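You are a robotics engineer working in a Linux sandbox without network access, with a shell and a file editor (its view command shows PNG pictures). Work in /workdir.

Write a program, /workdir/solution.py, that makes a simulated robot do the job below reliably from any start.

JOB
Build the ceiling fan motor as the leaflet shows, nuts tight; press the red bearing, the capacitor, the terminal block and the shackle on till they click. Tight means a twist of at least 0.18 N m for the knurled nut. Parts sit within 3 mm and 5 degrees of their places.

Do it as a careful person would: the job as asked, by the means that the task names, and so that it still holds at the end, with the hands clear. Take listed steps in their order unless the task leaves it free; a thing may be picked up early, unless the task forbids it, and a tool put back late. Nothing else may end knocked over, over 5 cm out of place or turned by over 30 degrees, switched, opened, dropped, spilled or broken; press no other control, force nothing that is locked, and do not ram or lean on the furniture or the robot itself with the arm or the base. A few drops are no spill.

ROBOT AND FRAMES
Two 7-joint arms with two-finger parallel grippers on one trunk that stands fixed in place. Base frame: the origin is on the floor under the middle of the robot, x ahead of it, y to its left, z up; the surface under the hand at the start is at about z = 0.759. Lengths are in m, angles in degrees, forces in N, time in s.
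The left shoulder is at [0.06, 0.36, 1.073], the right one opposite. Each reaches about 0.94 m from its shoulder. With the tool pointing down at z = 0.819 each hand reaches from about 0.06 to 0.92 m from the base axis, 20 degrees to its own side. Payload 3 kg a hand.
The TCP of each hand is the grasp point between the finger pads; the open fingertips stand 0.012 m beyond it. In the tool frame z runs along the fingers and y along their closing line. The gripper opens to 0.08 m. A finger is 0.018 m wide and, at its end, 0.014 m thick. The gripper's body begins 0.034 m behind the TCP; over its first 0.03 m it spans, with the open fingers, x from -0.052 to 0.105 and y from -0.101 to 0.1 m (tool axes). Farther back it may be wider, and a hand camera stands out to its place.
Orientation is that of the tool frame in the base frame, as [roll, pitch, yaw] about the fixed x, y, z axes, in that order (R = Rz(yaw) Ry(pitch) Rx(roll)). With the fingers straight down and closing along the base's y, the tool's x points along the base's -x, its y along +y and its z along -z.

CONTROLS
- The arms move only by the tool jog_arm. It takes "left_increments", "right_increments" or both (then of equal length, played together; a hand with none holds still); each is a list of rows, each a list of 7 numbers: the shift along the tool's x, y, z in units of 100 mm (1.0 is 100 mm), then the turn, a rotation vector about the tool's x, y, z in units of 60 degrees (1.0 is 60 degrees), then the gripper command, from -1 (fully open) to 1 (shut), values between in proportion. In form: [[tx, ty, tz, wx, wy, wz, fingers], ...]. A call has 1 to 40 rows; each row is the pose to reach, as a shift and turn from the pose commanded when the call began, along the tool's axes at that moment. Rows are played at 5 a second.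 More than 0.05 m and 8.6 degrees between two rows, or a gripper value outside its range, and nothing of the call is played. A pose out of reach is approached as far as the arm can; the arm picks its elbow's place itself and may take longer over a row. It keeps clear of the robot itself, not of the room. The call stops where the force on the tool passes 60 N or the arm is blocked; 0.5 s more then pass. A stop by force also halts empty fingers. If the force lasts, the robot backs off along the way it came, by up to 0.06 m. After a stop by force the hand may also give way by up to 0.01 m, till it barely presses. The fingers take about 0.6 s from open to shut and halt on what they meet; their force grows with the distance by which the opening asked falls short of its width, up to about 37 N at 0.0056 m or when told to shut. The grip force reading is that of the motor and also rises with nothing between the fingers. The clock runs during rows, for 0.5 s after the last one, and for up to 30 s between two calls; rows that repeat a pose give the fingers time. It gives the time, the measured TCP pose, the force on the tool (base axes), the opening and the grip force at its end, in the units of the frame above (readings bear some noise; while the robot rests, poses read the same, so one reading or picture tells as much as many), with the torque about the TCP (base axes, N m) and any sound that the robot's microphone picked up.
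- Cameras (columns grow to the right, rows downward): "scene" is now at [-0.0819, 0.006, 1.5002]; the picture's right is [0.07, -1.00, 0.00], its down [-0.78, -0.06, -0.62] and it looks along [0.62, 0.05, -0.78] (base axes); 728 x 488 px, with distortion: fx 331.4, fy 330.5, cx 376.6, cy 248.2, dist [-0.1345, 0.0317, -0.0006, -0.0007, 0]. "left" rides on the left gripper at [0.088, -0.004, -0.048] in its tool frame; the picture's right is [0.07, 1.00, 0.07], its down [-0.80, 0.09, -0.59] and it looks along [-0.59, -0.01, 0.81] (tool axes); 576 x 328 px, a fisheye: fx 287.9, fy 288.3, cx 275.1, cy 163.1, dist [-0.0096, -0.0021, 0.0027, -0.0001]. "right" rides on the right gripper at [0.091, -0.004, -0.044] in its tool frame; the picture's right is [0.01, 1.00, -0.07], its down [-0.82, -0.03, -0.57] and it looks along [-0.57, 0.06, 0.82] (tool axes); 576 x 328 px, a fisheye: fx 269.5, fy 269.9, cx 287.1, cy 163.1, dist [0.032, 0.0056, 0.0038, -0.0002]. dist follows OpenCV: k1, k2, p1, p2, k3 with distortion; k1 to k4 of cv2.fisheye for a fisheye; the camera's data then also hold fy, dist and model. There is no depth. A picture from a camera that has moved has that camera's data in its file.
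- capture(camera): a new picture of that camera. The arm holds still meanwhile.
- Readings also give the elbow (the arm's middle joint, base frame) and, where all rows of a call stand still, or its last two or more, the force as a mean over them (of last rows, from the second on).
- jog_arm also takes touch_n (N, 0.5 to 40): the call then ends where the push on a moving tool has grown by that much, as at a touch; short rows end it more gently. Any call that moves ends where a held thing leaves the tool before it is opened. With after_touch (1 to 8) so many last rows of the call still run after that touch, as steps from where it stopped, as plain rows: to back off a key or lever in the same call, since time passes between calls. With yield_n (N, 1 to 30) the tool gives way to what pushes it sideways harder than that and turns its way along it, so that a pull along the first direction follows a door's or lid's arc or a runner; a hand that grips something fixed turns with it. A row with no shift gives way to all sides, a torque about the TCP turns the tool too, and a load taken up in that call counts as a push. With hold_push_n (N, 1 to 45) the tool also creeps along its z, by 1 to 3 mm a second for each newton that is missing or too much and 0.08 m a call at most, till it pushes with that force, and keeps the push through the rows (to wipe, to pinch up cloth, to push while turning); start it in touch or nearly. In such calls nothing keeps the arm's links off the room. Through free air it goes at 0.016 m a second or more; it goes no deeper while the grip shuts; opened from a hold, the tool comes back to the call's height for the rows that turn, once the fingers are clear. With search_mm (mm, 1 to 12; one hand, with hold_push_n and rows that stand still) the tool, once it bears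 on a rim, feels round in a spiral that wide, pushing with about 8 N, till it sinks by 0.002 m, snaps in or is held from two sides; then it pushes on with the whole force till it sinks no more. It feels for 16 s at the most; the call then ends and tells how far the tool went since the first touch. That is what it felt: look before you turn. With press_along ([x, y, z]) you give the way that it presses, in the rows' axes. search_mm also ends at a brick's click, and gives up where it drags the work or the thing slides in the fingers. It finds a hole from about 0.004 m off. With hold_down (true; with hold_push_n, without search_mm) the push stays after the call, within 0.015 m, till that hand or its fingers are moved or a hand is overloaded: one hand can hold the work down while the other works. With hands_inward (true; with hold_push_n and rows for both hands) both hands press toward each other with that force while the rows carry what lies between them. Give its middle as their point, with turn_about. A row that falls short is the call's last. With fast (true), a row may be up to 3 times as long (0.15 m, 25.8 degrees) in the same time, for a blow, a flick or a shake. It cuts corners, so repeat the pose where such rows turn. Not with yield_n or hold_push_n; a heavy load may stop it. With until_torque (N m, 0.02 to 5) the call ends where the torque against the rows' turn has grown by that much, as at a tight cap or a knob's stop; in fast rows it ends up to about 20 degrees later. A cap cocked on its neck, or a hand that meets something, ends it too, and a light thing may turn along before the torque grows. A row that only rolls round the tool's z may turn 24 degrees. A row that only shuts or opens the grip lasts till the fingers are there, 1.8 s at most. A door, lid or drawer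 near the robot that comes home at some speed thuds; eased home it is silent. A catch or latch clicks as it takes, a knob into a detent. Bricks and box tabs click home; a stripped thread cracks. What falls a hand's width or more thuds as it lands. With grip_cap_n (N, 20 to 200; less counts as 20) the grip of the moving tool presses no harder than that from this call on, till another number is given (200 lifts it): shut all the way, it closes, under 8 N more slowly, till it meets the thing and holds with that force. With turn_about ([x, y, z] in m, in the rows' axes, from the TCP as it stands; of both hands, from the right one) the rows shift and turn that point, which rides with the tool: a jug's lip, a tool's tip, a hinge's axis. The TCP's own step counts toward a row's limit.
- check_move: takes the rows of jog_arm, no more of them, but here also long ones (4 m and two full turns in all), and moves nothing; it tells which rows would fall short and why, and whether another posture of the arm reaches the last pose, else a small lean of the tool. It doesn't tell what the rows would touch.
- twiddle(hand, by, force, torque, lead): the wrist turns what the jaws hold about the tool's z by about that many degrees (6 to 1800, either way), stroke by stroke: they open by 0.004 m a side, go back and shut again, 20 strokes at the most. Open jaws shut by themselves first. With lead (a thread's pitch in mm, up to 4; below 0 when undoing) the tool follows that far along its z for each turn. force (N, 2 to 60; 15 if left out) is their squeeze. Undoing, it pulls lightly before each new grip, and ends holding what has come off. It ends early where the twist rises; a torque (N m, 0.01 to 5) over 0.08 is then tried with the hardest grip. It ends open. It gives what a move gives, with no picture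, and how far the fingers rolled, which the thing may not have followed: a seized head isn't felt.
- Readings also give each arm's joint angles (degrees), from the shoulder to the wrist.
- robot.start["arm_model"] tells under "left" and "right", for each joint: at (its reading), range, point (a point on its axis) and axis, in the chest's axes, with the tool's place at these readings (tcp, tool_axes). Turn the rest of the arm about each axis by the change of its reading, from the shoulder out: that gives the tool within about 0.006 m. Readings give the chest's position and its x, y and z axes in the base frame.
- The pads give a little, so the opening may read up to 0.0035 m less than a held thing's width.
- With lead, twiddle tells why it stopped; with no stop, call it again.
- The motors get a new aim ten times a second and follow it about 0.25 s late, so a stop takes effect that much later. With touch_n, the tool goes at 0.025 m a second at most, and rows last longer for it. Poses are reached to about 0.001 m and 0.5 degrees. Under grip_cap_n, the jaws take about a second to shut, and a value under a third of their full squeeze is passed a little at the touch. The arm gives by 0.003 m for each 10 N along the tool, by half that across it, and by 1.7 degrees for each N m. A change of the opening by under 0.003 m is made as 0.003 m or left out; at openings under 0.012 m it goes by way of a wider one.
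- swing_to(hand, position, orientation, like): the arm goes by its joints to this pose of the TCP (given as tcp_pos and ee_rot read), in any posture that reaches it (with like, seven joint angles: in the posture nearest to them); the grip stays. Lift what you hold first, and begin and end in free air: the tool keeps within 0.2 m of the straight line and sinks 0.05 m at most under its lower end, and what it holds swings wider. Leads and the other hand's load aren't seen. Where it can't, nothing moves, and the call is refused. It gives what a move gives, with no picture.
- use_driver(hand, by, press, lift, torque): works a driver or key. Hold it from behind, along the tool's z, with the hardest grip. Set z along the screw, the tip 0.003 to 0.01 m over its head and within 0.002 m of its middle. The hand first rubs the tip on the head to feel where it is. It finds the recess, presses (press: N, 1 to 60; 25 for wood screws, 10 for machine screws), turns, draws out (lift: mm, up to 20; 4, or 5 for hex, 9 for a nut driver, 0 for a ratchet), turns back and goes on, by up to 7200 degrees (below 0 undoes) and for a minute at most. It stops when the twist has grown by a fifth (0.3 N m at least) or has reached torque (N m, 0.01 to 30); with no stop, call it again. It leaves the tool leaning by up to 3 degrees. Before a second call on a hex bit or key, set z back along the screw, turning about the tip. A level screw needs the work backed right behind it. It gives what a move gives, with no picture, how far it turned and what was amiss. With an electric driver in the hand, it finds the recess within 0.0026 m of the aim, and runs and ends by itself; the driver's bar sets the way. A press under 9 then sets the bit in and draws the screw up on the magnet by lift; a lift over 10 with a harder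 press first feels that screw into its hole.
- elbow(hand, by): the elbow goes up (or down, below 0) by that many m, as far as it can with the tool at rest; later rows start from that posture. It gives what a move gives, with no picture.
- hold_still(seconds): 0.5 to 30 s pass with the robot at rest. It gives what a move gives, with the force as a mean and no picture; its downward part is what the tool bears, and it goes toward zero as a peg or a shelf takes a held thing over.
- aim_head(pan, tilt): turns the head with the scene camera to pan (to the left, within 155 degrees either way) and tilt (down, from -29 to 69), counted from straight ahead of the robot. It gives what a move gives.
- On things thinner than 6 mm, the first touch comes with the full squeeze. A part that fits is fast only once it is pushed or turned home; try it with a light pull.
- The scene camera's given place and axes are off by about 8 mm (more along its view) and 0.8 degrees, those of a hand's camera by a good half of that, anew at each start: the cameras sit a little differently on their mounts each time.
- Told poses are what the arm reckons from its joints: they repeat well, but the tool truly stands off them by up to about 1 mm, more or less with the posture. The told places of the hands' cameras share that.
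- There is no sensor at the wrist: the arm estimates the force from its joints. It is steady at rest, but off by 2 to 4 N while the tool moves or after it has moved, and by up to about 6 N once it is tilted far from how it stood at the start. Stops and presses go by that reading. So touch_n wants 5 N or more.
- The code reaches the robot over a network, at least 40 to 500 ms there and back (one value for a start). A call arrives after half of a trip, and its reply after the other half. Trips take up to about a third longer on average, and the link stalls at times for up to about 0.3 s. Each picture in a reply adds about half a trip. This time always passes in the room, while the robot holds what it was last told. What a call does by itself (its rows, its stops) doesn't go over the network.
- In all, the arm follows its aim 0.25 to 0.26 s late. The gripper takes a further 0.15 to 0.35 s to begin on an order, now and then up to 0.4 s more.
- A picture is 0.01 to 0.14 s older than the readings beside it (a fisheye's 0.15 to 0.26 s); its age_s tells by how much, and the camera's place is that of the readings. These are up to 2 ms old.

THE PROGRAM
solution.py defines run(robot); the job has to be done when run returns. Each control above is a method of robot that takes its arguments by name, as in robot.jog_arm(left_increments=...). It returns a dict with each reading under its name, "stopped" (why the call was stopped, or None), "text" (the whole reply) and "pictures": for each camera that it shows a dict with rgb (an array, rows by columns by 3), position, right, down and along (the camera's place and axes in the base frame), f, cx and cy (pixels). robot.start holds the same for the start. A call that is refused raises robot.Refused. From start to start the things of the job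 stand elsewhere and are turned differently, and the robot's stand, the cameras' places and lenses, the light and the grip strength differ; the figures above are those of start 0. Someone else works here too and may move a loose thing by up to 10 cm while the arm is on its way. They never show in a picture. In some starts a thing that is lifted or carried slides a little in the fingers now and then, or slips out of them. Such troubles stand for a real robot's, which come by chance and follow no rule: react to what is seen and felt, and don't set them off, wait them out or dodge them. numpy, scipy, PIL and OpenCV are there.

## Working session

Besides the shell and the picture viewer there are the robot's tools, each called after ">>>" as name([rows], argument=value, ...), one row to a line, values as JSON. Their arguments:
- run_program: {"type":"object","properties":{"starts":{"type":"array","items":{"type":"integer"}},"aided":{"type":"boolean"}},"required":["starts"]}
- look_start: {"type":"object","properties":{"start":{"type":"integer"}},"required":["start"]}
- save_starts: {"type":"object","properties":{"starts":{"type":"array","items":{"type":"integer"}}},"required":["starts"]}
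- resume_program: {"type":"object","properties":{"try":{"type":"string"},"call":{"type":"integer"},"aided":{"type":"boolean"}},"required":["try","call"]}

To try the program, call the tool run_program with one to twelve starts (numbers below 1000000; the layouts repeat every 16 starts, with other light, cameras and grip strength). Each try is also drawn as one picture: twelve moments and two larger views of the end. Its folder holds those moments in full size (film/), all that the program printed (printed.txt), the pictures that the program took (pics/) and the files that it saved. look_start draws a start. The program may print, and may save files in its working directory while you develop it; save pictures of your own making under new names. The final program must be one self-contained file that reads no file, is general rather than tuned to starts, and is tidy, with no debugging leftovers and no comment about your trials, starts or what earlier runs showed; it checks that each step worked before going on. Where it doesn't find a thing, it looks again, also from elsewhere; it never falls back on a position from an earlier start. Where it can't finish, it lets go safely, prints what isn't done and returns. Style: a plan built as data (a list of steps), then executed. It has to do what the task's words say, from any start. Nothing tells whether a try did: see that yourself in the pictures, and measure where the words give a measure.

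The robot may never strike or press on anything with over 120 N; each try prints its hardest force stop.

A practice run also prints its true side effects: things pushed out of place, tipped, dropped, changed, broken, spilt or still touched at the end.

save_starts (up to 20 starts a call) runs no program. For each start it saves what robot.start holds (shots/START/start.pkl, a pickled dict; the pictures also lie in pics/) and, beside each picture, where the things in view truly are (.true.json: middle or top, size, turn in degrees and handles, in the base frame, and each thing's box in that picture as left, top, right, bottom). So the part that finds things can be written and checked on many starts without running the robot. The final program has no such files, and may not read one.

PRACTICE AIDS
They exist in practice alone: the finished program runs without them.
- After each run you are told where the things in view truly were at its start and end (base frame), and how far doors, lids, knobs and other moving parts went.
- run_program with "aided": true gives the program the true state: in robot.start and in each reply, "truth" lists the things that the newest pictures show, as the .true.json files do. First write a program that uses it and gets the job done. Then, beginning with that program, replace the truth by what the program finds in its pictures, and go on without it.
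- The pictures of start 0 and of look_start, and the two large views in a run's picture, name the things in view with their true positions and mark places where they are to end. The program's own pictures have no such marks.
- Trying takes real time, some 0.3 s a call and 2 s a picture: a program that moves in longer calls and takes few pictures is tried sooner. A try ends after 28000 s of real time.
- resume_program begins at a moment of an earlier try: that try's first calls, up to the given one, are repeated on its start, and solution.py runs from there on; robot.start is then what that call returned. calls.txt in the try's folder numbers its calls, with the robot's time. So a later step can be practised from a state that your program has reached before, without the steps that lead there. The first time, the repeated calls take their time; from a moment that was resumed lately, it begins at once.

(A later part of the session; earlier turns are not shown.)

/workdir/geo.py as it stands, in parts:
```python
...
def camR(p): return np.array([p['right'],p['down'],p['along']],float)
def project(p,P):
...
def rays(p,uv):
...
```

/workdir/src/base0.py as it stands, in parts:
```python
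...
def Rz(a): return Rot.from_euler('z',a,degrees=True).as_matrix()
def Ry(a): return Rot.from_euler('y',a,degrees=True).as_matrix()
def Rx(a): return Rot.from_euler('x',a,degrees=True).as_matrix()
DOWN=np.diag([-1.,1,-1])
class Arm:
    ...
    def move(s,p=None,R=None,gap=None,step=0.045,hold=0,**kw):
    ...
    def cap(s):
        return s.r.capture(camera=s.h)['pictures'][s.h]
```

```bash
cd /workdir; ls runs/002_start0 runs/002_start0/pics | grep -v json | tr '\n' ' '; head -c 1500 runs/002_start0/printed.txt; head -12 runs/002_start0/calls.txt | cut -c1-200
cat > mont.py <<'E'
import sys,cv2,numpy as np
# mont.py out cols scale rot files...
out,cols,sc,rot=sys.argv[1],int(sys.argv[2]),float(sys.argv[3]),int(sys.argv[4])
ims=[]
for f in sys.argv[5:]:
    im=cv2.imread(f)
    if rot and 'scene' not in f: im=im[::-1,::-1]
    im=cv2.resize(im,None,fx=sc,fy=sc,interpolation=cv2.INTER_CUBIC if sc>1 else cv2.INTER_AREA)
    cv2.putText(im,f.split('/')[-1][:-4],(4,14),0,0.5,(0,255,255),1); ims.append(im)
h=max(i.shape[0] for i in ims); w=max(i.shape[1] for i in ims)
rows=-(-len(ims)//cols); M=np.zeros((rows*h,cols*w,3),np.uint8)
for k,i in enumerate(ims): M[k//cols*h:k//cols*h+i.shape[0],k%cols*w:k%cols*w+i.shape[1]]=i
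cv2.imwrite(out,M)
E
F=($(ls runs/002_start0/pics/*.png)); echo ${#F[@]}
```

```text
runs/002_start0: calls.txt film film.png pics printed.txt solution.py  runs/002_start0/pics: 000_left.png 000_right.png 000_scene.png 002_right.png 004_right.png 007_right.png 009_right.png 011_right.png 014_right.png 016_right.png 020_right.png 022_right.png 025_right.png 028_right.png 033_left.png 035_left.png 038_left.png ['Refused', 'start']
t: 1.9
left_tcp_pos: [0.6138, 0.3217, 1.1064]
left_ee_rot: [180.0, 0.0, 179.9]
left_force: [-0.7, 0.4, 0.0]
left_wrist_torque: [0.05, -0.11, -0.05]
left_finger_gap: 0.0799
left_grip_force: 0.0
left_joint angles: [4.1, -0.1, -0.1, 113.3, 0.0, 66.7, 3.9]
left_elbow: [0.1421, 0.3539, 1.389]
right_tcp_pos: [0.6195, -0.4206, 1.0007]
right_ee_rot: [179.8, 30.0, 174.0]
right_force: [0.4, 0.9, 1.7]
right_wrist_torque: [0.02, 0.16, 0.08]
right_finger_gap: 0.0799
right_grip_force: 0.0
right_joint angles: [-0.1, 0.1, -5.9, 142.2, 1.9, 7.8, -1.9]
right_elbow: [0.1421, -0.369, 1.3891]
right joints allow a turn about the tool's z of: [120.0, -200.0]
chest position: [-0.0004, 0.0001, 1.073]
chest axes: [[1.0, 0.0, 0.0002], [0.0, 1.0, -0.0001], [-0.0002, 0.0001, 1.0]]
head pan, tilt: [4.1, 51.3]
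{'stopped': None, 't': 1.9, 'left_tcp_pos': [0.6138, 0.3217, 1.1064], 'left_ee_rot': [180.0, 0.0, 179.9], 'left_force': [-0.7, 0.4, 0.0], 'left_wrist_torque': [0.05, -0.11, -0.05], 'left_finger_gap': 0.0799, 'left_grip_force': 0.0, 'left_joint angles': [4.1, -0.1, -0.1, 113.3, 0.0, 66.7, 3.9], 'left_elbow': [0.1421, 0.3539, 1.389], 'right_tcp_pos': [0.6195, -0.4206, 1.0007], 'right_ee_rot': [179.8, 30.0, 174.0], 'right_force': [0.4, 0.9, 1.7], 'right_wrist_torque': [0.02, 0.16, 0.08], 'right_finger_gap': 0.0799, 'right_grip_force': 0.0, 'right_joint angles': [-0.1, 0.1, -5.9, 142.2, 1.9, 7.8, -1.9], 'right_elbow': [0.1421, -0.369, 1.3891], "right joints allow a turn about the too1 1.9 s jog_arm
2 2.3 s capture
3 4.0 s jog_arm
4 4.4 s capture
5 6.0 s jog_arm
6 6.3 s capture
7 8.7 s jog_arm
8 9.0 s capture
9 11.0 s jog_arm
10 11.3 s capture
11 13.1 s jog_arm
12 13.6 s capture
17
```

```bash
cd /workdir; P=runs/002_start0/pics; python3 mont.py v/a.png 2 1.6 1 $P/002_right.png $P/007_right.png $P/011_right.png $P/016_right.png; python3 mont.py v/b.png 2 1.6 1 $P/02[0258]_right.png $P/03[35]_left.png
```

```text
(no output)
```

View /workdir/v/a.png

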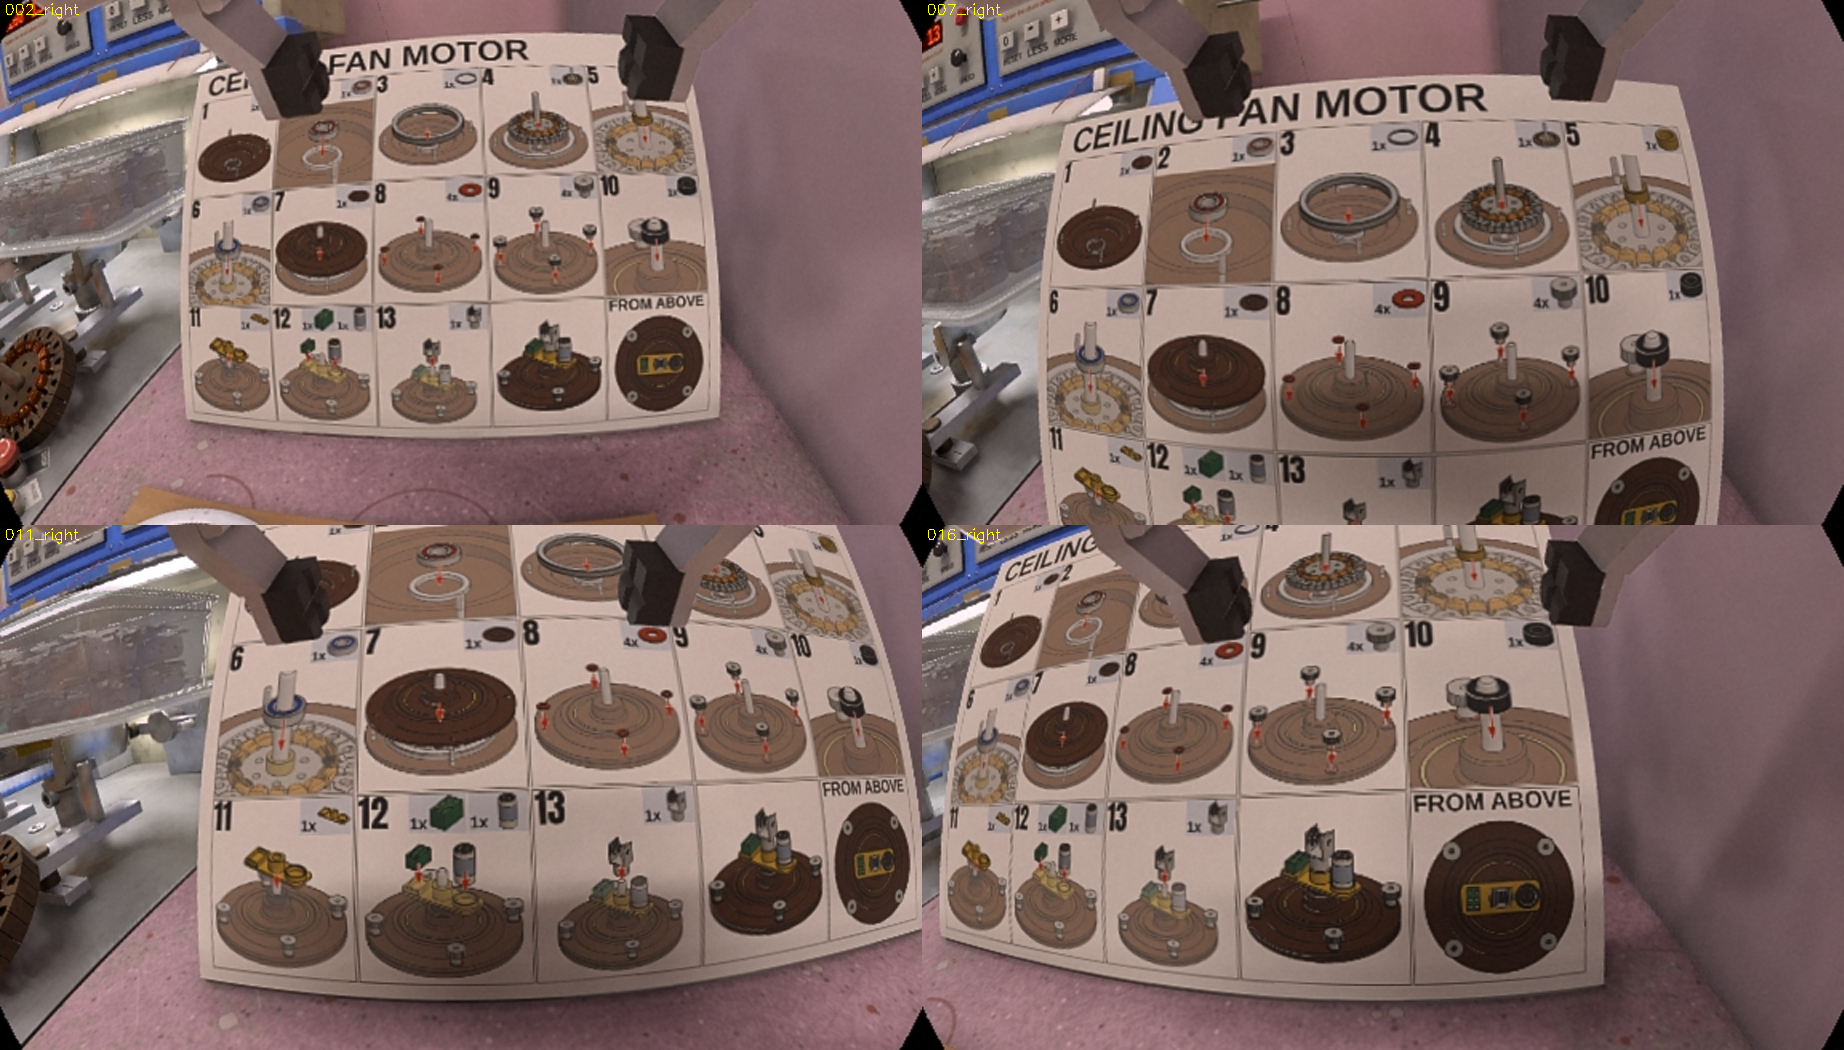

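View /workdir/v/b.png

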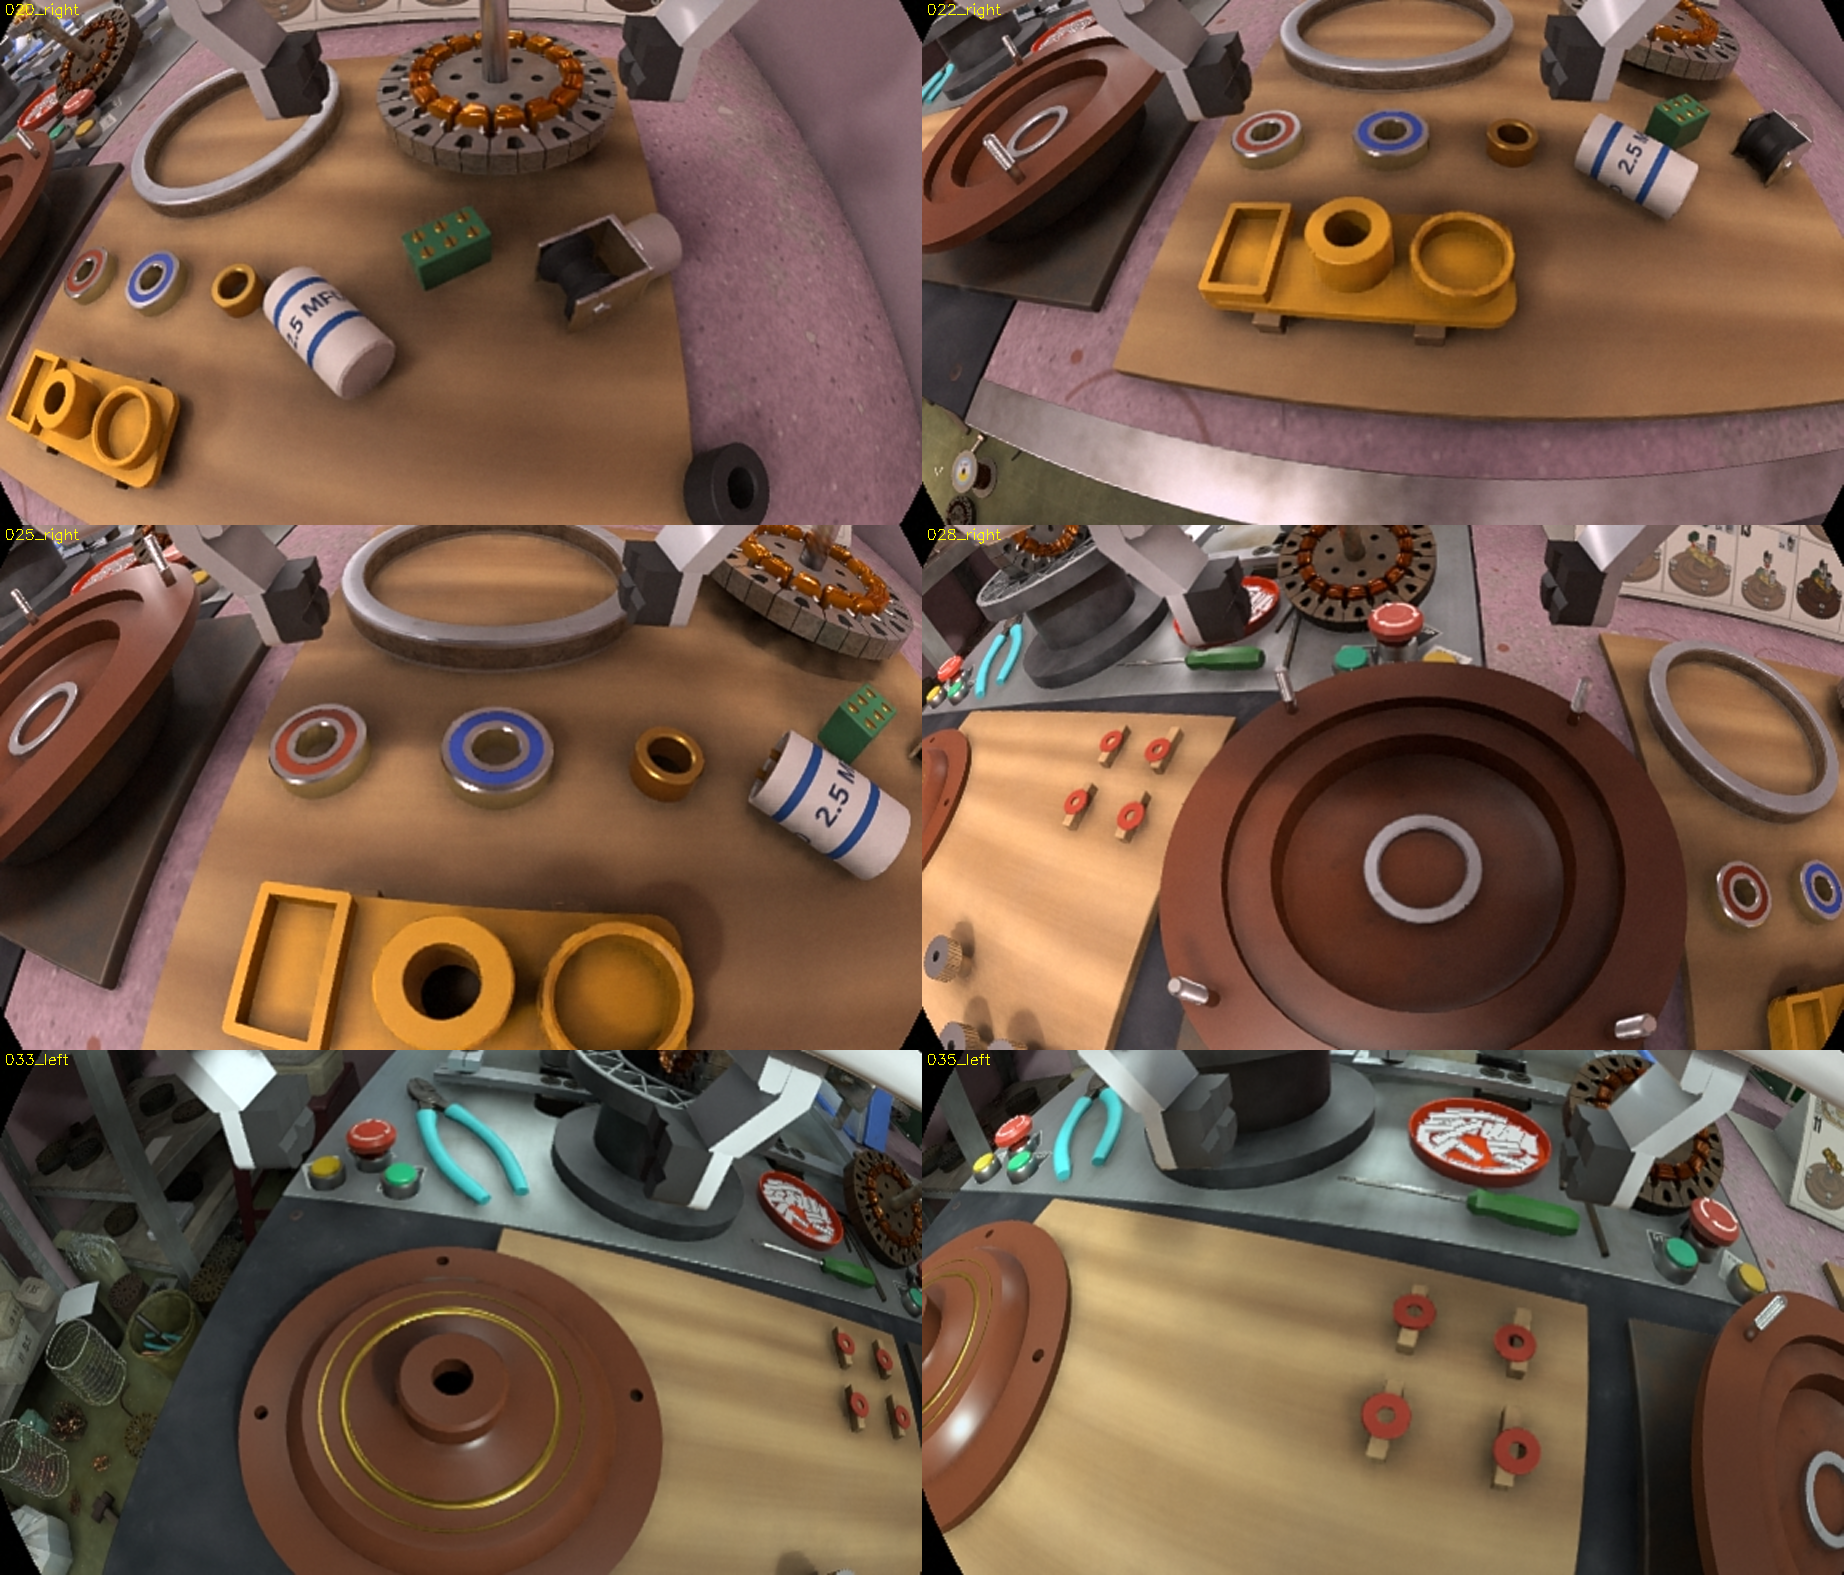

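```bash
cd /workdir; cat src/base0.py - > solution.py <<'E'
def view(A,pt,yaw,tilt,dist,roll=0):
    R=Rz(yaw)@Ry(tilt)@Rx(roll)@DOWN
    c=np.array([0.09,0,-0.046])+dist*np.array([-0.57,0,0.82])
    p=np.array(pt)-R@c
    if p[2]<0.86: print('low',p)
    o=A.move(p,R,hold=1)
    if o['stopped']: print(o['stopped'])
    pic=A.cap(); pic['tp']=A.p; pic['tR']=A.R; pic['q']=o[A.h+'_joint angles']; pic['hand']=A.h
    print(A.h,np.round((A.p-p)*1000,1),np.round(Rot.from_matrix(A.R@R.T).as_rotvec(degrees=True),2),pic['q'],A.f)
    return pic
def run(robot):
    import os; print(os.getcwd(),os.path.exists('/workdir/geo.py'))
    A=Arm(robot,'right'); B=Arm(robot,'left'); L=[]
    H=[0.48,-0.03,0.79]
    B.move([0.45,0.42,1.08])
    for X,home in ((A,[0.45,-0.35,1.08]),(B,[0.45,0.42,1.08])):
        for yaw,tilt,d,roll in [(0,0,0.3,0),(0,0,0.22,0),(0,30,0.22,0),(45,0,0.22,0),(90,0,0.22,0),(90,25,0.25,0),(0,15,0.25,20),(0,15,0.25,-20),(-45,0,0.22,0),(-80,0,0.22,0),(-80,25,0.25,0),(0,30,0.32,0)]:
            L.append(view(X,H,yaw,tilt,d,roll))
        X.move(home,DOWN)
    for pt in ([0.38,0.17,0.78],[0.51,0.423,0.79]):
      for yaw,tilt,d in [(0,0,0.22),(0,30,0.18),(60,0,0.22),(-60,-15,0.26)]:
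        L.append(view(B,pt,yaw,tilt,d))
    B.move([0.45,0.42,1.08],DOWN)
    for pt in ([0.45,-0.43,0.78],[0.41,-0.26,0.78]):
      for yaw,tilt,d in [(0,0,0.2),(0,30,0.18),(-60,0,0.2),(-90,-15,0.24),(0,0,0.3),(60,10,0.22)]:
        L.append(view(A,pt,yaw,tilt,d))
    A.move([0.45,-0.3,1.0],DOWN)
    for yaw,tilt,d in [(0,0,0.25),(0,-20,0.22),(-60,-20,0.22)]:
        L.append(view(A,[0.555,-0.429,0.83],yaw,tilt,d))
    pickle.dump(L,open('views.pkl','wb'))
E
```

```text
(no output)
```

>>> run_program(starts=[0])

```text
start 0: the program ran to its end; ended at 159 s after 99 calls; force stops 0; side effects: none; picture: runs/003_start0/film.png
truly, at the start (base frame, m): rotor ring middle [0.569, -0.259, 0.776], turned -96.0 degrees; rewound stator middle [0.555, -0.429, 0.828], turned -96.0 degrees; brass spacer middle [0.443, -0.31, 0.773], turned -96.0 degrees; blue sealed bearing middle [0.449, -0.255, 0.773], turned -96.0 degrees; upper motor cover middle [0.51, 0.423, 0.787], turned -36.0 degrees; red fibre washer middle [0.567, 0.161, 0.777], turned 171.0 degrees; red fibre washer middle [0.557, 0.118, 0.777], turned -160.0 degrees; red fibre washer middle [0.52, 0.168, 0.777], turned 171.0 degrees; red fibre washer middle [0.51, 0.12, 0.777], turned -15.0 degrees; black nylon collar middle [0.357, -0.503, 0.771], turned -64.0 degrees; capacitor carrier middle [0.377, -0.243, 0.786], turned -96.0 degrees; red sealed bearing middle [0.455, -0.195, 0.773], turned -96.0 degrees; knurled nut middle [0.409, 0.229, 0.779], turned 176.0 degrees; knurled nut middle [0.355, 0.126, 0.779], turned 67.0 degrees; knurled nut middle [0.367, 0.192, 0.779], turned -47.0 degrees; knurled nut middle [0.368, 0.151, 0.779], turned -144.0 degrees
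truly, at the end (base frame, m): rotor ring middle [0.569, -0.259, 0.776], turned -96.0 degrees; rewound stator middle [0.555, -0.429, 0.828], turned -96.0 degrees; brass spacer middle [0.443, -0.31, 0.773], turned -96.0 degrees; blue sealed bearing middle [0.449, -0.255, 0.773], turned -96.0 degrees; upper motor cover middle [0.51, 0.423, 0.787], turned -36.0 degrees; red fibre washer middle [0.52, 0.168, 0.777], turned 171.0 degrees; black nylon collar middle [0.357, -0.503, 0.771], turned -64.0 degrees; capacitor carrier middle [0.377, -0.243, 0.786], turned -96.0 degrees; red sealed bearing middle [0.455, -0.195, 0.773], turned -96.0 degrees; knurled nut middle [0.409, 0.229, 0.779], turned 176.0 degrees; knurled nut middle [0.355, 0.126, 0.779], turned 67.0 degrees; knurled nut middle [0.367, 0.192, 0.779], turned -47.0 degrees; knurled nut middle [0.368, 0.151, 0.779], turned -144.0 degrees; can capacitor middle [0.418, -0.359, 0.781], turned 139.0 degrees; terminal block middle [0.459, -0.405, 0.777], turned -152.0 degrees; hanging shackle middle [0.447, -0.47, 0.78], turned -156.0 degrees
] [-0.   0.2 -0. ] [61.5, -21.3, -32.1, 165.2, -19.7, 34.8, 47.6] [0.1 2.5 0.2]
left [ 0.2 -0.8 -0.3] [-0.17  0.1  -0.1 ] [71.0, 16.5, -47.7, 134.1, 24.9, 66.3, 4.7] [ 1.9  1.8 -0.3]
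left [ 0.3 -0.2 -0.1] [-0.35  0.2   0.1 ] [68.2, -15.5, -35.1, 159.9, -15.3, 33.8, 106.9] [0.3 0.1 0.8]
left [ 2.3 -3.8 -0.1] [-0.02  0.79  3.72] [-41.5, -92.5, 75.3, 173.9, 90.3, 95.0, -90.6] [ 0.4  1.2 -0.4]
left [-8.8  4.6 -1.4] [-0.02  0.7   3.8 ] [-94.1, -79.5, 82.1, 145.8, 77.0, 86.1, -56.4] [-0.5  1.6  0.4]
left [-9.7 10.1 -3. ] [-0.2   0.89  3.6 ] [-120.7, -77.5, 94.9, 110.1, 57.7, 102.9, -46.8] [ 1.6  0.2 -0.1]
left [-6.9  5.4 -1.5] [-0.16  0.77  3.7 ] [-92.8, -82.6, 82.4, 142.8, 78.9, 89.3, 7.8] [0.2 1.4 1. ]
left [-13.7   3.6  -1.1] [0.15 0.89 3.62] [-110.2, -66.1, 79.3, 146.3, 78.0, 86.3, -133.8] [-0.3  1.9 -0.4]
right [0.6 0.1 0.3] [-0.1  0.  -0. ] [18.0, -11.9, -31.4, 160.6, -12.5, 30.1, -1.9] [-1.3  0.4  0.7]
right [0.4 0.4 0. ] [-0.  -0.1 -0.1] [23.6, 18.4, -31.6, 127.3, 5.4, 66.8, -12.7] [-0.6 -0.9 -0.4]
right [ 0.1  0.4 -0.1] [-0.04 -0.14  0.  ] [22.0, -10.5, -31.5, 159.3, -11.0, 30.0, 60.5] [-0.1 -0.4  2. ]
right [-0.2  0.3  0.2] [ 0.1  -0.1  -0.07] [18.0, -9.3, -12.7, 155.4, -27.8, 38.5, 118.2] [-0.3 -2.1  0.3]
stopped in row 13 (right hand): the arm was blocked (forearm on something outside); the commanded pose is now the measured one
right [ 8.4  9.5 -7.8] [-1.63 -1.37 -9.92] [20.9, -38.9, -35.3, 165.6, -30.2, 50.3, 21.9] [ 0.4 -0.5 -0.5]
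right [ 0.6 -0.   0.3] [-0.  -0.   0.2] [44.1, -15.0, -55.3, 152.9, -32.1, 44.1, -45.1] [-0.1 -0.1  1.8]
right [-0.2 -0.8 -0.5] [-0.1 -0.1 -0. ] [44.2, -17.9, -31.7, 166.1, -18.8, 30.6, 30.0] [ 0.1 -0.4  0.9]
right [ 0.5 -0.5  0.3] [ 0.26  0.   -0.05] [53.3, 14.9, -41.4, 134.0, 16.5, 65.9, -0.7] [ 0.1 -0.8  1.3]
right [0.6 0.4 0.3] [ 0.1  -0.17 -0.1 ] [46.7, -14.4, -30.3, 163.1, -14.4, 30.0, 89.9] [0.5 0.5 1.3]
right [0.  0.1 0.2] [-0.    0.1   0.17] [-36.7, -17.1, 70.9, 151.1, 5.2, 43.0, 118.0] [-0.3 -0.7  0.9]
right [ 0.  -0.2 -0.1] [ 0.1 -0.  -0.1] [5.9, -43.9, 17.0, 170.8, 15.0, 52.8, 9.3] [ 0.7 -0.8 -0.3]
right [-0.   0.4 -0.2] [-0.12  0.19  0.08] [6.7, -13.9, 10.8, 158.2, -6.3, 43.1, -38.2] [-1.  -1.3  0.3]
right [-0.4 -0.5 -0.3] [ 0.  -0.  -0.1] [-9.5, -10.5, 0.6, 143.8, 0.2, 46.7, -9.0] [-1.5 -1.1  0.9]
right [ 0.3 -0.5 -0.4] [ 0.09 -0.2   0.13] [-4.1, -13.8, -4.5, 163.5, 11.4, 10.5, -19.7] [-1.1  0.2  0.1]
right [ 0.6 -0.3  0. ] [-0.22 -0.02 -0.13] [-47.4, -10.1, 51.1, 150.1, -21.6, 29.1, 82.3] [-1.8 -2.   0.8]
```

```bash
cd /workdir; ls runs/*/ | head -30; head -30 runs/003*/printed.txt
```

```text
runs/002_start0/:
calls.txt
film
film.png
pics
printed.txt
solution.py

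runs/003_start0/:
calls.txt
film
film.png
pics
printed.txt
solution.py
views.pkl
/workdir/runs/003_start0 True
right [-0.5  0.  -0.6] [-0.1  0.  -0. ] [22.3, -6.9, 21.9, 139.1, 3.4, 47.4, 41.8] [ 0.6 -0.1  0.9]
right [ 0.3 -0.1 -0.2] [-0.  0. -0.] [20.2, 6.2, 20.3, 135.4, -3.4, 38.9, 43.1] [-0.9  0.3 -0.3]
right [ 0.5 -0.2  0.2] [0.  0.1 0. ] [14.5, 28.7, 18.7, 100.9, 7.2, 77.4, 30.0] [ 1.1 -1.  -0.8]
right [-0.2  0.   0. ] [-0.    0.14  0.1 ] [13.5, 5.1, 24.1, 136.9, -3.1, 38.6, -5.2] [ 1.9 -0.2 -0.2]
right [ 0.1  0.2 -0.1] [-0.1 -0.2  0.1] [9.5, 7.4, 25.5, 134.2, -5.3, 39.1, -51.2] [-0.4  0.2  0.5]
right [ 0.2 -0.3  0.2] [-0.1  -0.18 -0.02] [22.3, 19.1, 25.0, 110.9, -26.0, 73.1, -30.3] [-0.7 -2.1  0.3]
right [ 0.8 -0.7 -0.3] [ 0.19  0.1  -0.05] [8.6, 3.7, 18.8, 134.4, 31.3, 50.3, 8.1] [ 0.6 -0.7  0.2]
right [ 0.4  0.6 -0. ] [-0.19  0.1  -0.15] [27.5, 25.8, 19.7, 100.5, -11.6, 80.5, 49.2] [-0.3 -1.7 -0.5]
right [ 0.1 -0.2  0.4] [-0.14  0.   -0.1 ] [26.9, 9.6, 15.0, 130.5, -4.0, 40.4, 89.9] [0.3 0.9 1.8]
right [ 0.7  0.  -0.3] [ 0.  -0.  -0.2] [53.3, 12.6, -12.1, 126.2, 3.9, 41.6, 118.9] [0.7 0.2 0. ]
right [0.7 0.2 0.5] [ 0.18 -0.43  0.09] [41.9, 3.1, -9.7, 135.7, 40.3, 38.0, 80.5] [0.9 0.9 0.8]
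right [-0.3 -0.1  0.1] [-0.26  0.   -0.15] [36.0, 19.8, -5.8, 97.1, 16.4, 89.9, 26.4] [-0.5 -2.2  0.5]
left [ 0.8  0.5 -0.1] [ 0.  -0.  -0.1] [18.3, 0.7, 30.6, 130.6, -0.5, 48.8, 49.2] [ 1.3  1.9 -0.5]
left [0.2 0.5 0.3] [ 0.  -0.  -0.1] [17.9, 13.1, 27.6, 127.0, -9.1, 41.7, 51.6] [ 0.8  0.7 -0.1]
left [ 0.5  0.6 -0.1] [ 0.09  0.   -0.05] [13.0, 36.0, 27.2, 92.3, 2.7, 79.0, 37.9] [1.7 0.1 0.1]
left [0.6 0.2 0.6] [-0.07 -0.07  0.1 ] [28.0, 16.0, 18.7, 121.7, -7.5, 43.2, 96.6] [0.7 0.6 0.1]
left [0.6 0.5 0.3] [-0.   0.2  0.2] [88.4, 26.5, -45.7, 115.1, 25.3, 48.7, 118.7] [-0.2  1.1  1.6]
left [ 0.6 -0.2  0.4] [-0.   -0.27 -0.07] [79.4, 8.9, -40.4, 131.8, 48.1, 33.8, 91.1] [0.9 2.8 0.3]
left [ 0.3 -0.2  0.3] [0.19 0.   0.15] [72.6, 36.0, -30.8, 88.1, 12.6, 85.4, 36.6] [0.7 0.1 0.5]
left [0.7 0.3 0.2] [-0.19 -0.3   0.35] [63.3, 9.1, -30.5, 128.6, 38.9, 51.3, 9.1] [ 1.1  1.6 -0.3]
left [ 0.5 -0.4  0.3] [-0.21  0.35 -0.1 ] [72.3, 11.9, -29.8, 128.8, 9.5, 41.3, -9.2] [0.7 0.3 0.5]
left [ 0.7  0.  -0.3] [-0.13  0.18 -0.1 ] [65.4, 12.6, -25.0, 127.4, 8.3, 41.5, -45.4] [ 0.1  1.4 -0.2]
left [ 0.4 -0.6  0.2] [0.05 0.29 0.23] [70.7, 29.0, -26.6, 96.9, -1.4, 77.7, -34.6] [1.  1.4 1. ]
left [0.3 0.1 0.1] [-0.09  0.    0.05] [61.9, 29.9, -34.0, 87.2, 29.8, 95.7, 23.2] [ 1.1 -0.3  0.4]
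left [-0.4 -0.3 -0.5] [-0.   0.2 -0. ] [61.5, -21.3, -32.1, 165.2, -19.7, 34.8, 47.6] [0.1 2.5 0.2]
left [ 0.2 -0.8 -0.3] [-0.17  0.1  -0.1 ] [71.0, 16.5, -47.7, 134.1, 24.9, 66.3, 4.7] [ 1.9  1.8 -0.3]
left [ 0.3 -0.2 -0.1] [-0.35  0.2   0.1 ] [68.2, -15.5, -35.1, 159.9, -15.3, 33.8, 106.9] [0.3 0.1 0.8]
left [ 2.3 -3.8 -0.1] [-0.02  0.79  3.72] [-41.5, -92.5, 75.3, 173.9, 90.3, 95.0, -90.6] [ 0.4  1.2 -0.4]
left [-8.8  4.6 -1.4] [-0.02  0.7   3.8 ] [-94.1, -79.5, 82.1, 145.8, 77.0, 86.1, -56.4] [-0.5  1.6  0.4]
```

```bash
cd /workdir; cat > cal0.py <<'E'
import pickle,numpy as np,cv2,time,sys
from geo import *
from scipy.optimize import least_squares
from scipy.spatial.transform import Rotation as Rot
def fixcam(p,x):
    q=dict(p); R=camR(p); U,_,V=np.linalg.svd(R); R=U@V
    q['position']=p['position']+R.T@x[:3]; R2=Rot.from_rotvec(x[3:6]).as_matrix().T@R
    q['right'],q['down'],q['along']=R2; return q
sift=cv2.SIFT_create(contrastThreshold=0.02)
def feats(p):
    g=cv2.cvtColor(p['rgb'],cv2.COLOR_RGB2GRAY)
    k,d=sift.detectAndCompute(g,None); return np.array([a.pt for a in k])-0.25,d
def pairs(V):
    F=[feats(p) for p in V]; bf=cv2.BFMatcher(); M=[]
    for i in range(len(V)):
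        for j in range(i):
            m=[a for a,b in bf.knnMatch(F[i][1],F[j][1],k=2) if a.distance<0.72*b.distance]
            if len(m)<8: continue
            a=F[i][0][[x.queryIdx for x in m]]; b=F[j][0][[x.trainIdx for x in m]]
            k=np.linalg.norm(a-b,axis=1)>3
            M.append((i,j,a[k],b[k]))
    return M
def res(x,V,M):
    W=[fixcam(p,x) for p in V]; out=[]
    if len(x)>6:
        for w in W: w['f']*=1+x[6]; w['fy']*=1+x[6]; w['cx']+=x[7]*100; w['cy']+=x[8]*100
    for i,j,a,b in M:
        ra=rays(W[i],a); rb=rays(W[j],b); t=W[i]['position']-W[j]['position']
        e=np.cross(ra,rb)@t; n=np.sqrt((np.cross(ra,t)**2).sum(1)+(np.cross(rb,t)**2).sum(1))
        out.append(e/n*280)
    return out
def cal(V,n=6):
    M=pairs(V); x=np.zeros(n)
    for thr,fs in ((15,3),(3,0.7),(1.2,0.3)):
        r=res(x,V,M); M2=[(i,j,a[abs(e)<thr],b[abs(e)<thr]) for (i,j,a,b),e in zip(M,r)]
        s=least_squares(lambda x:np.concatenate(res(x,V,M2)),x,loss='cauchy',f_scale=fs,x_scale=0.01); x=s.x
    print(len(s.fun),'med',np.median(abs(s.fun)).round(3),'t',(x[:3]*1000).round(2),'r',np.degrees(x[3:6]).round(3),(x[6:]*100).round(2))
    return x
if __name__=='__main__':
    L=pickle.load(open('runs/003_start0/views.pkl','rb'))
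    X={}
    for h in ('right','left'):
        V=[p for p in L if p['hand']==h]
        cal(V[:6]); cal(V[6:12]); cal(V[:12]); cal(V[12:]); X[h]=cal(V); cal(V,9)
    pickle.dump([fixcam(p,X[p['hand']]) for p in L],open('v0.pkl','wb'))
E
time python3 cal0.py
```

```text
370 med 0.161 t [ 2.91 -2.26 -7.94] r [-0.147  0.376 -0.013] []
421 med 0.182 t [ 2.79 -1.64 -8.54] r [-0.103  0.383 -0.099] []
1738 med 0.193 t [ 2.91 -1.8  -7.72] r [-0.134  0.376 -0.003] []
3030 med 0.168 t [ 2.69 -1.56 -7.59] r [-0.133  0.348  0.025] []
6216 med 0.18 t [ 2.98 -1.69 -7.7 ] r [-0.126  0.345 -0.004] []
6218 med 0.179 t [ 2.75 -1.84 -7.98] r [-0.105  0.2    0.009] [ 0.06 -0.85 -0.19]
402 med 0.191 t [-1.21  2.24 -0.33] r [ 0.054 -0.11   0.134] []
444 med 0.202 t [-1.5   2.65  0.24] r [ 0.045 -0.051 -0.047] []
1822 med 0.189 t [-1.1   2.63 -0.02] r [ 0.049 -0.107  0.058] []
264 med 0.261 t [-1.86  1.51  0.4 ] r [-0.042  0.038  0.06 ] []
2338 med 0.203 t [-1.39  2.43  0.2 ] r [ 0.018 -0.051  0.003] []
2331 med 0.203 t [-1.48  2.41 -0.22] r [ 0.028 -0.133 -0.006] [ 0.12 -0.47 -0.07]
real	1m7.036s
user	1m29.981s
sys	0m1.381s
```

```bash
cd /workdir; cat > zoom.py <<'E'
import numpy as np,cv2
from geo import *
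def vcam(p,pt,half,n):
    o=np.asarray(p['position']); a=np.array(pt)-o; d=np.linalg.norm(a); a/=d
    r=np.cross(a,[0,0,1.]); 
    r/=np.linalg.norm(r); dn=np.cross(a,r); f=n/2*d/half
    q=dict(position=o,right=r,down=dn,along=a,f=f,fy=f,cx=n/2-.5,cy=n/2-.5,dist=np.zeros(5),model='radial')
    u,v=np.meshgrid(np.arange(n),np.arange(n))
    P=o+a+((u-q['cx'])/f)[...,None]*r+((v-q['cy'])/f)[...,None]*dn
    uv=project(p,P).astype(np.float32); q['rgb']=cv2.remap(p['rgb'],uv[...,0],uv[...,1],cv2.INTER_LANCZOS4)
    return q
def sheet(ims,cols,out):
    h=max(i.shape[0] for i in ims); w=max(i.shape[1] for i in ims)
    rows=-(-len(ims)//cols); M=np.zeros((rows*h,cols*w,3),np.uint8)
    for k,i in enumerate(ims): M[k//cols*h:k//cols*h+i.shape[0],k%cols*w:k%cols*w+i.shape[1]]=i
    cv2.imwrite(out,M[:,:,::-1])
def draw(q,P,col=(0,255,0),line=False):
    uv=project(q,P).reshape(-1,2)
    if line: cv2.polylines(q['rgb'],[np.int32(uv*16)],False,col,1,cv2.LINE_AA,4)
    else:
        for u in uv:
            if abs(u).max()<5000: cv2.circle(q['rgb'],tuple(np.int32(u*16)),8,col,-1,cv2.LINE_AA,4)
E
python3 -c "
import pickle
from zoom import *
L=pickle.load(open('v0.pkl','rb'))
ims=[]
for pt,h in (([0.447,-0.47,0.78],0.04),([0.418,-0.359,0.781],0.04),([0.459,-0.405,0.777],0.025)):
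  for i in (32,33,34,35,37,43): ims.append(vcam(L[i],pt,h,300)['rgb'])
for i in (24,25,26,27,28,29): ims.append(vcam(L[i],[0.367,0.172,0.779],0.04,300)['rgb'])
for i in (32,34,35,37,45,46): ims.append(vcam(L[i],[0.555,-0.429,0.825],0.08,300)['rgb'])
sheet(ims,6,'v/a.png')
"
```

```text
(no output)
```

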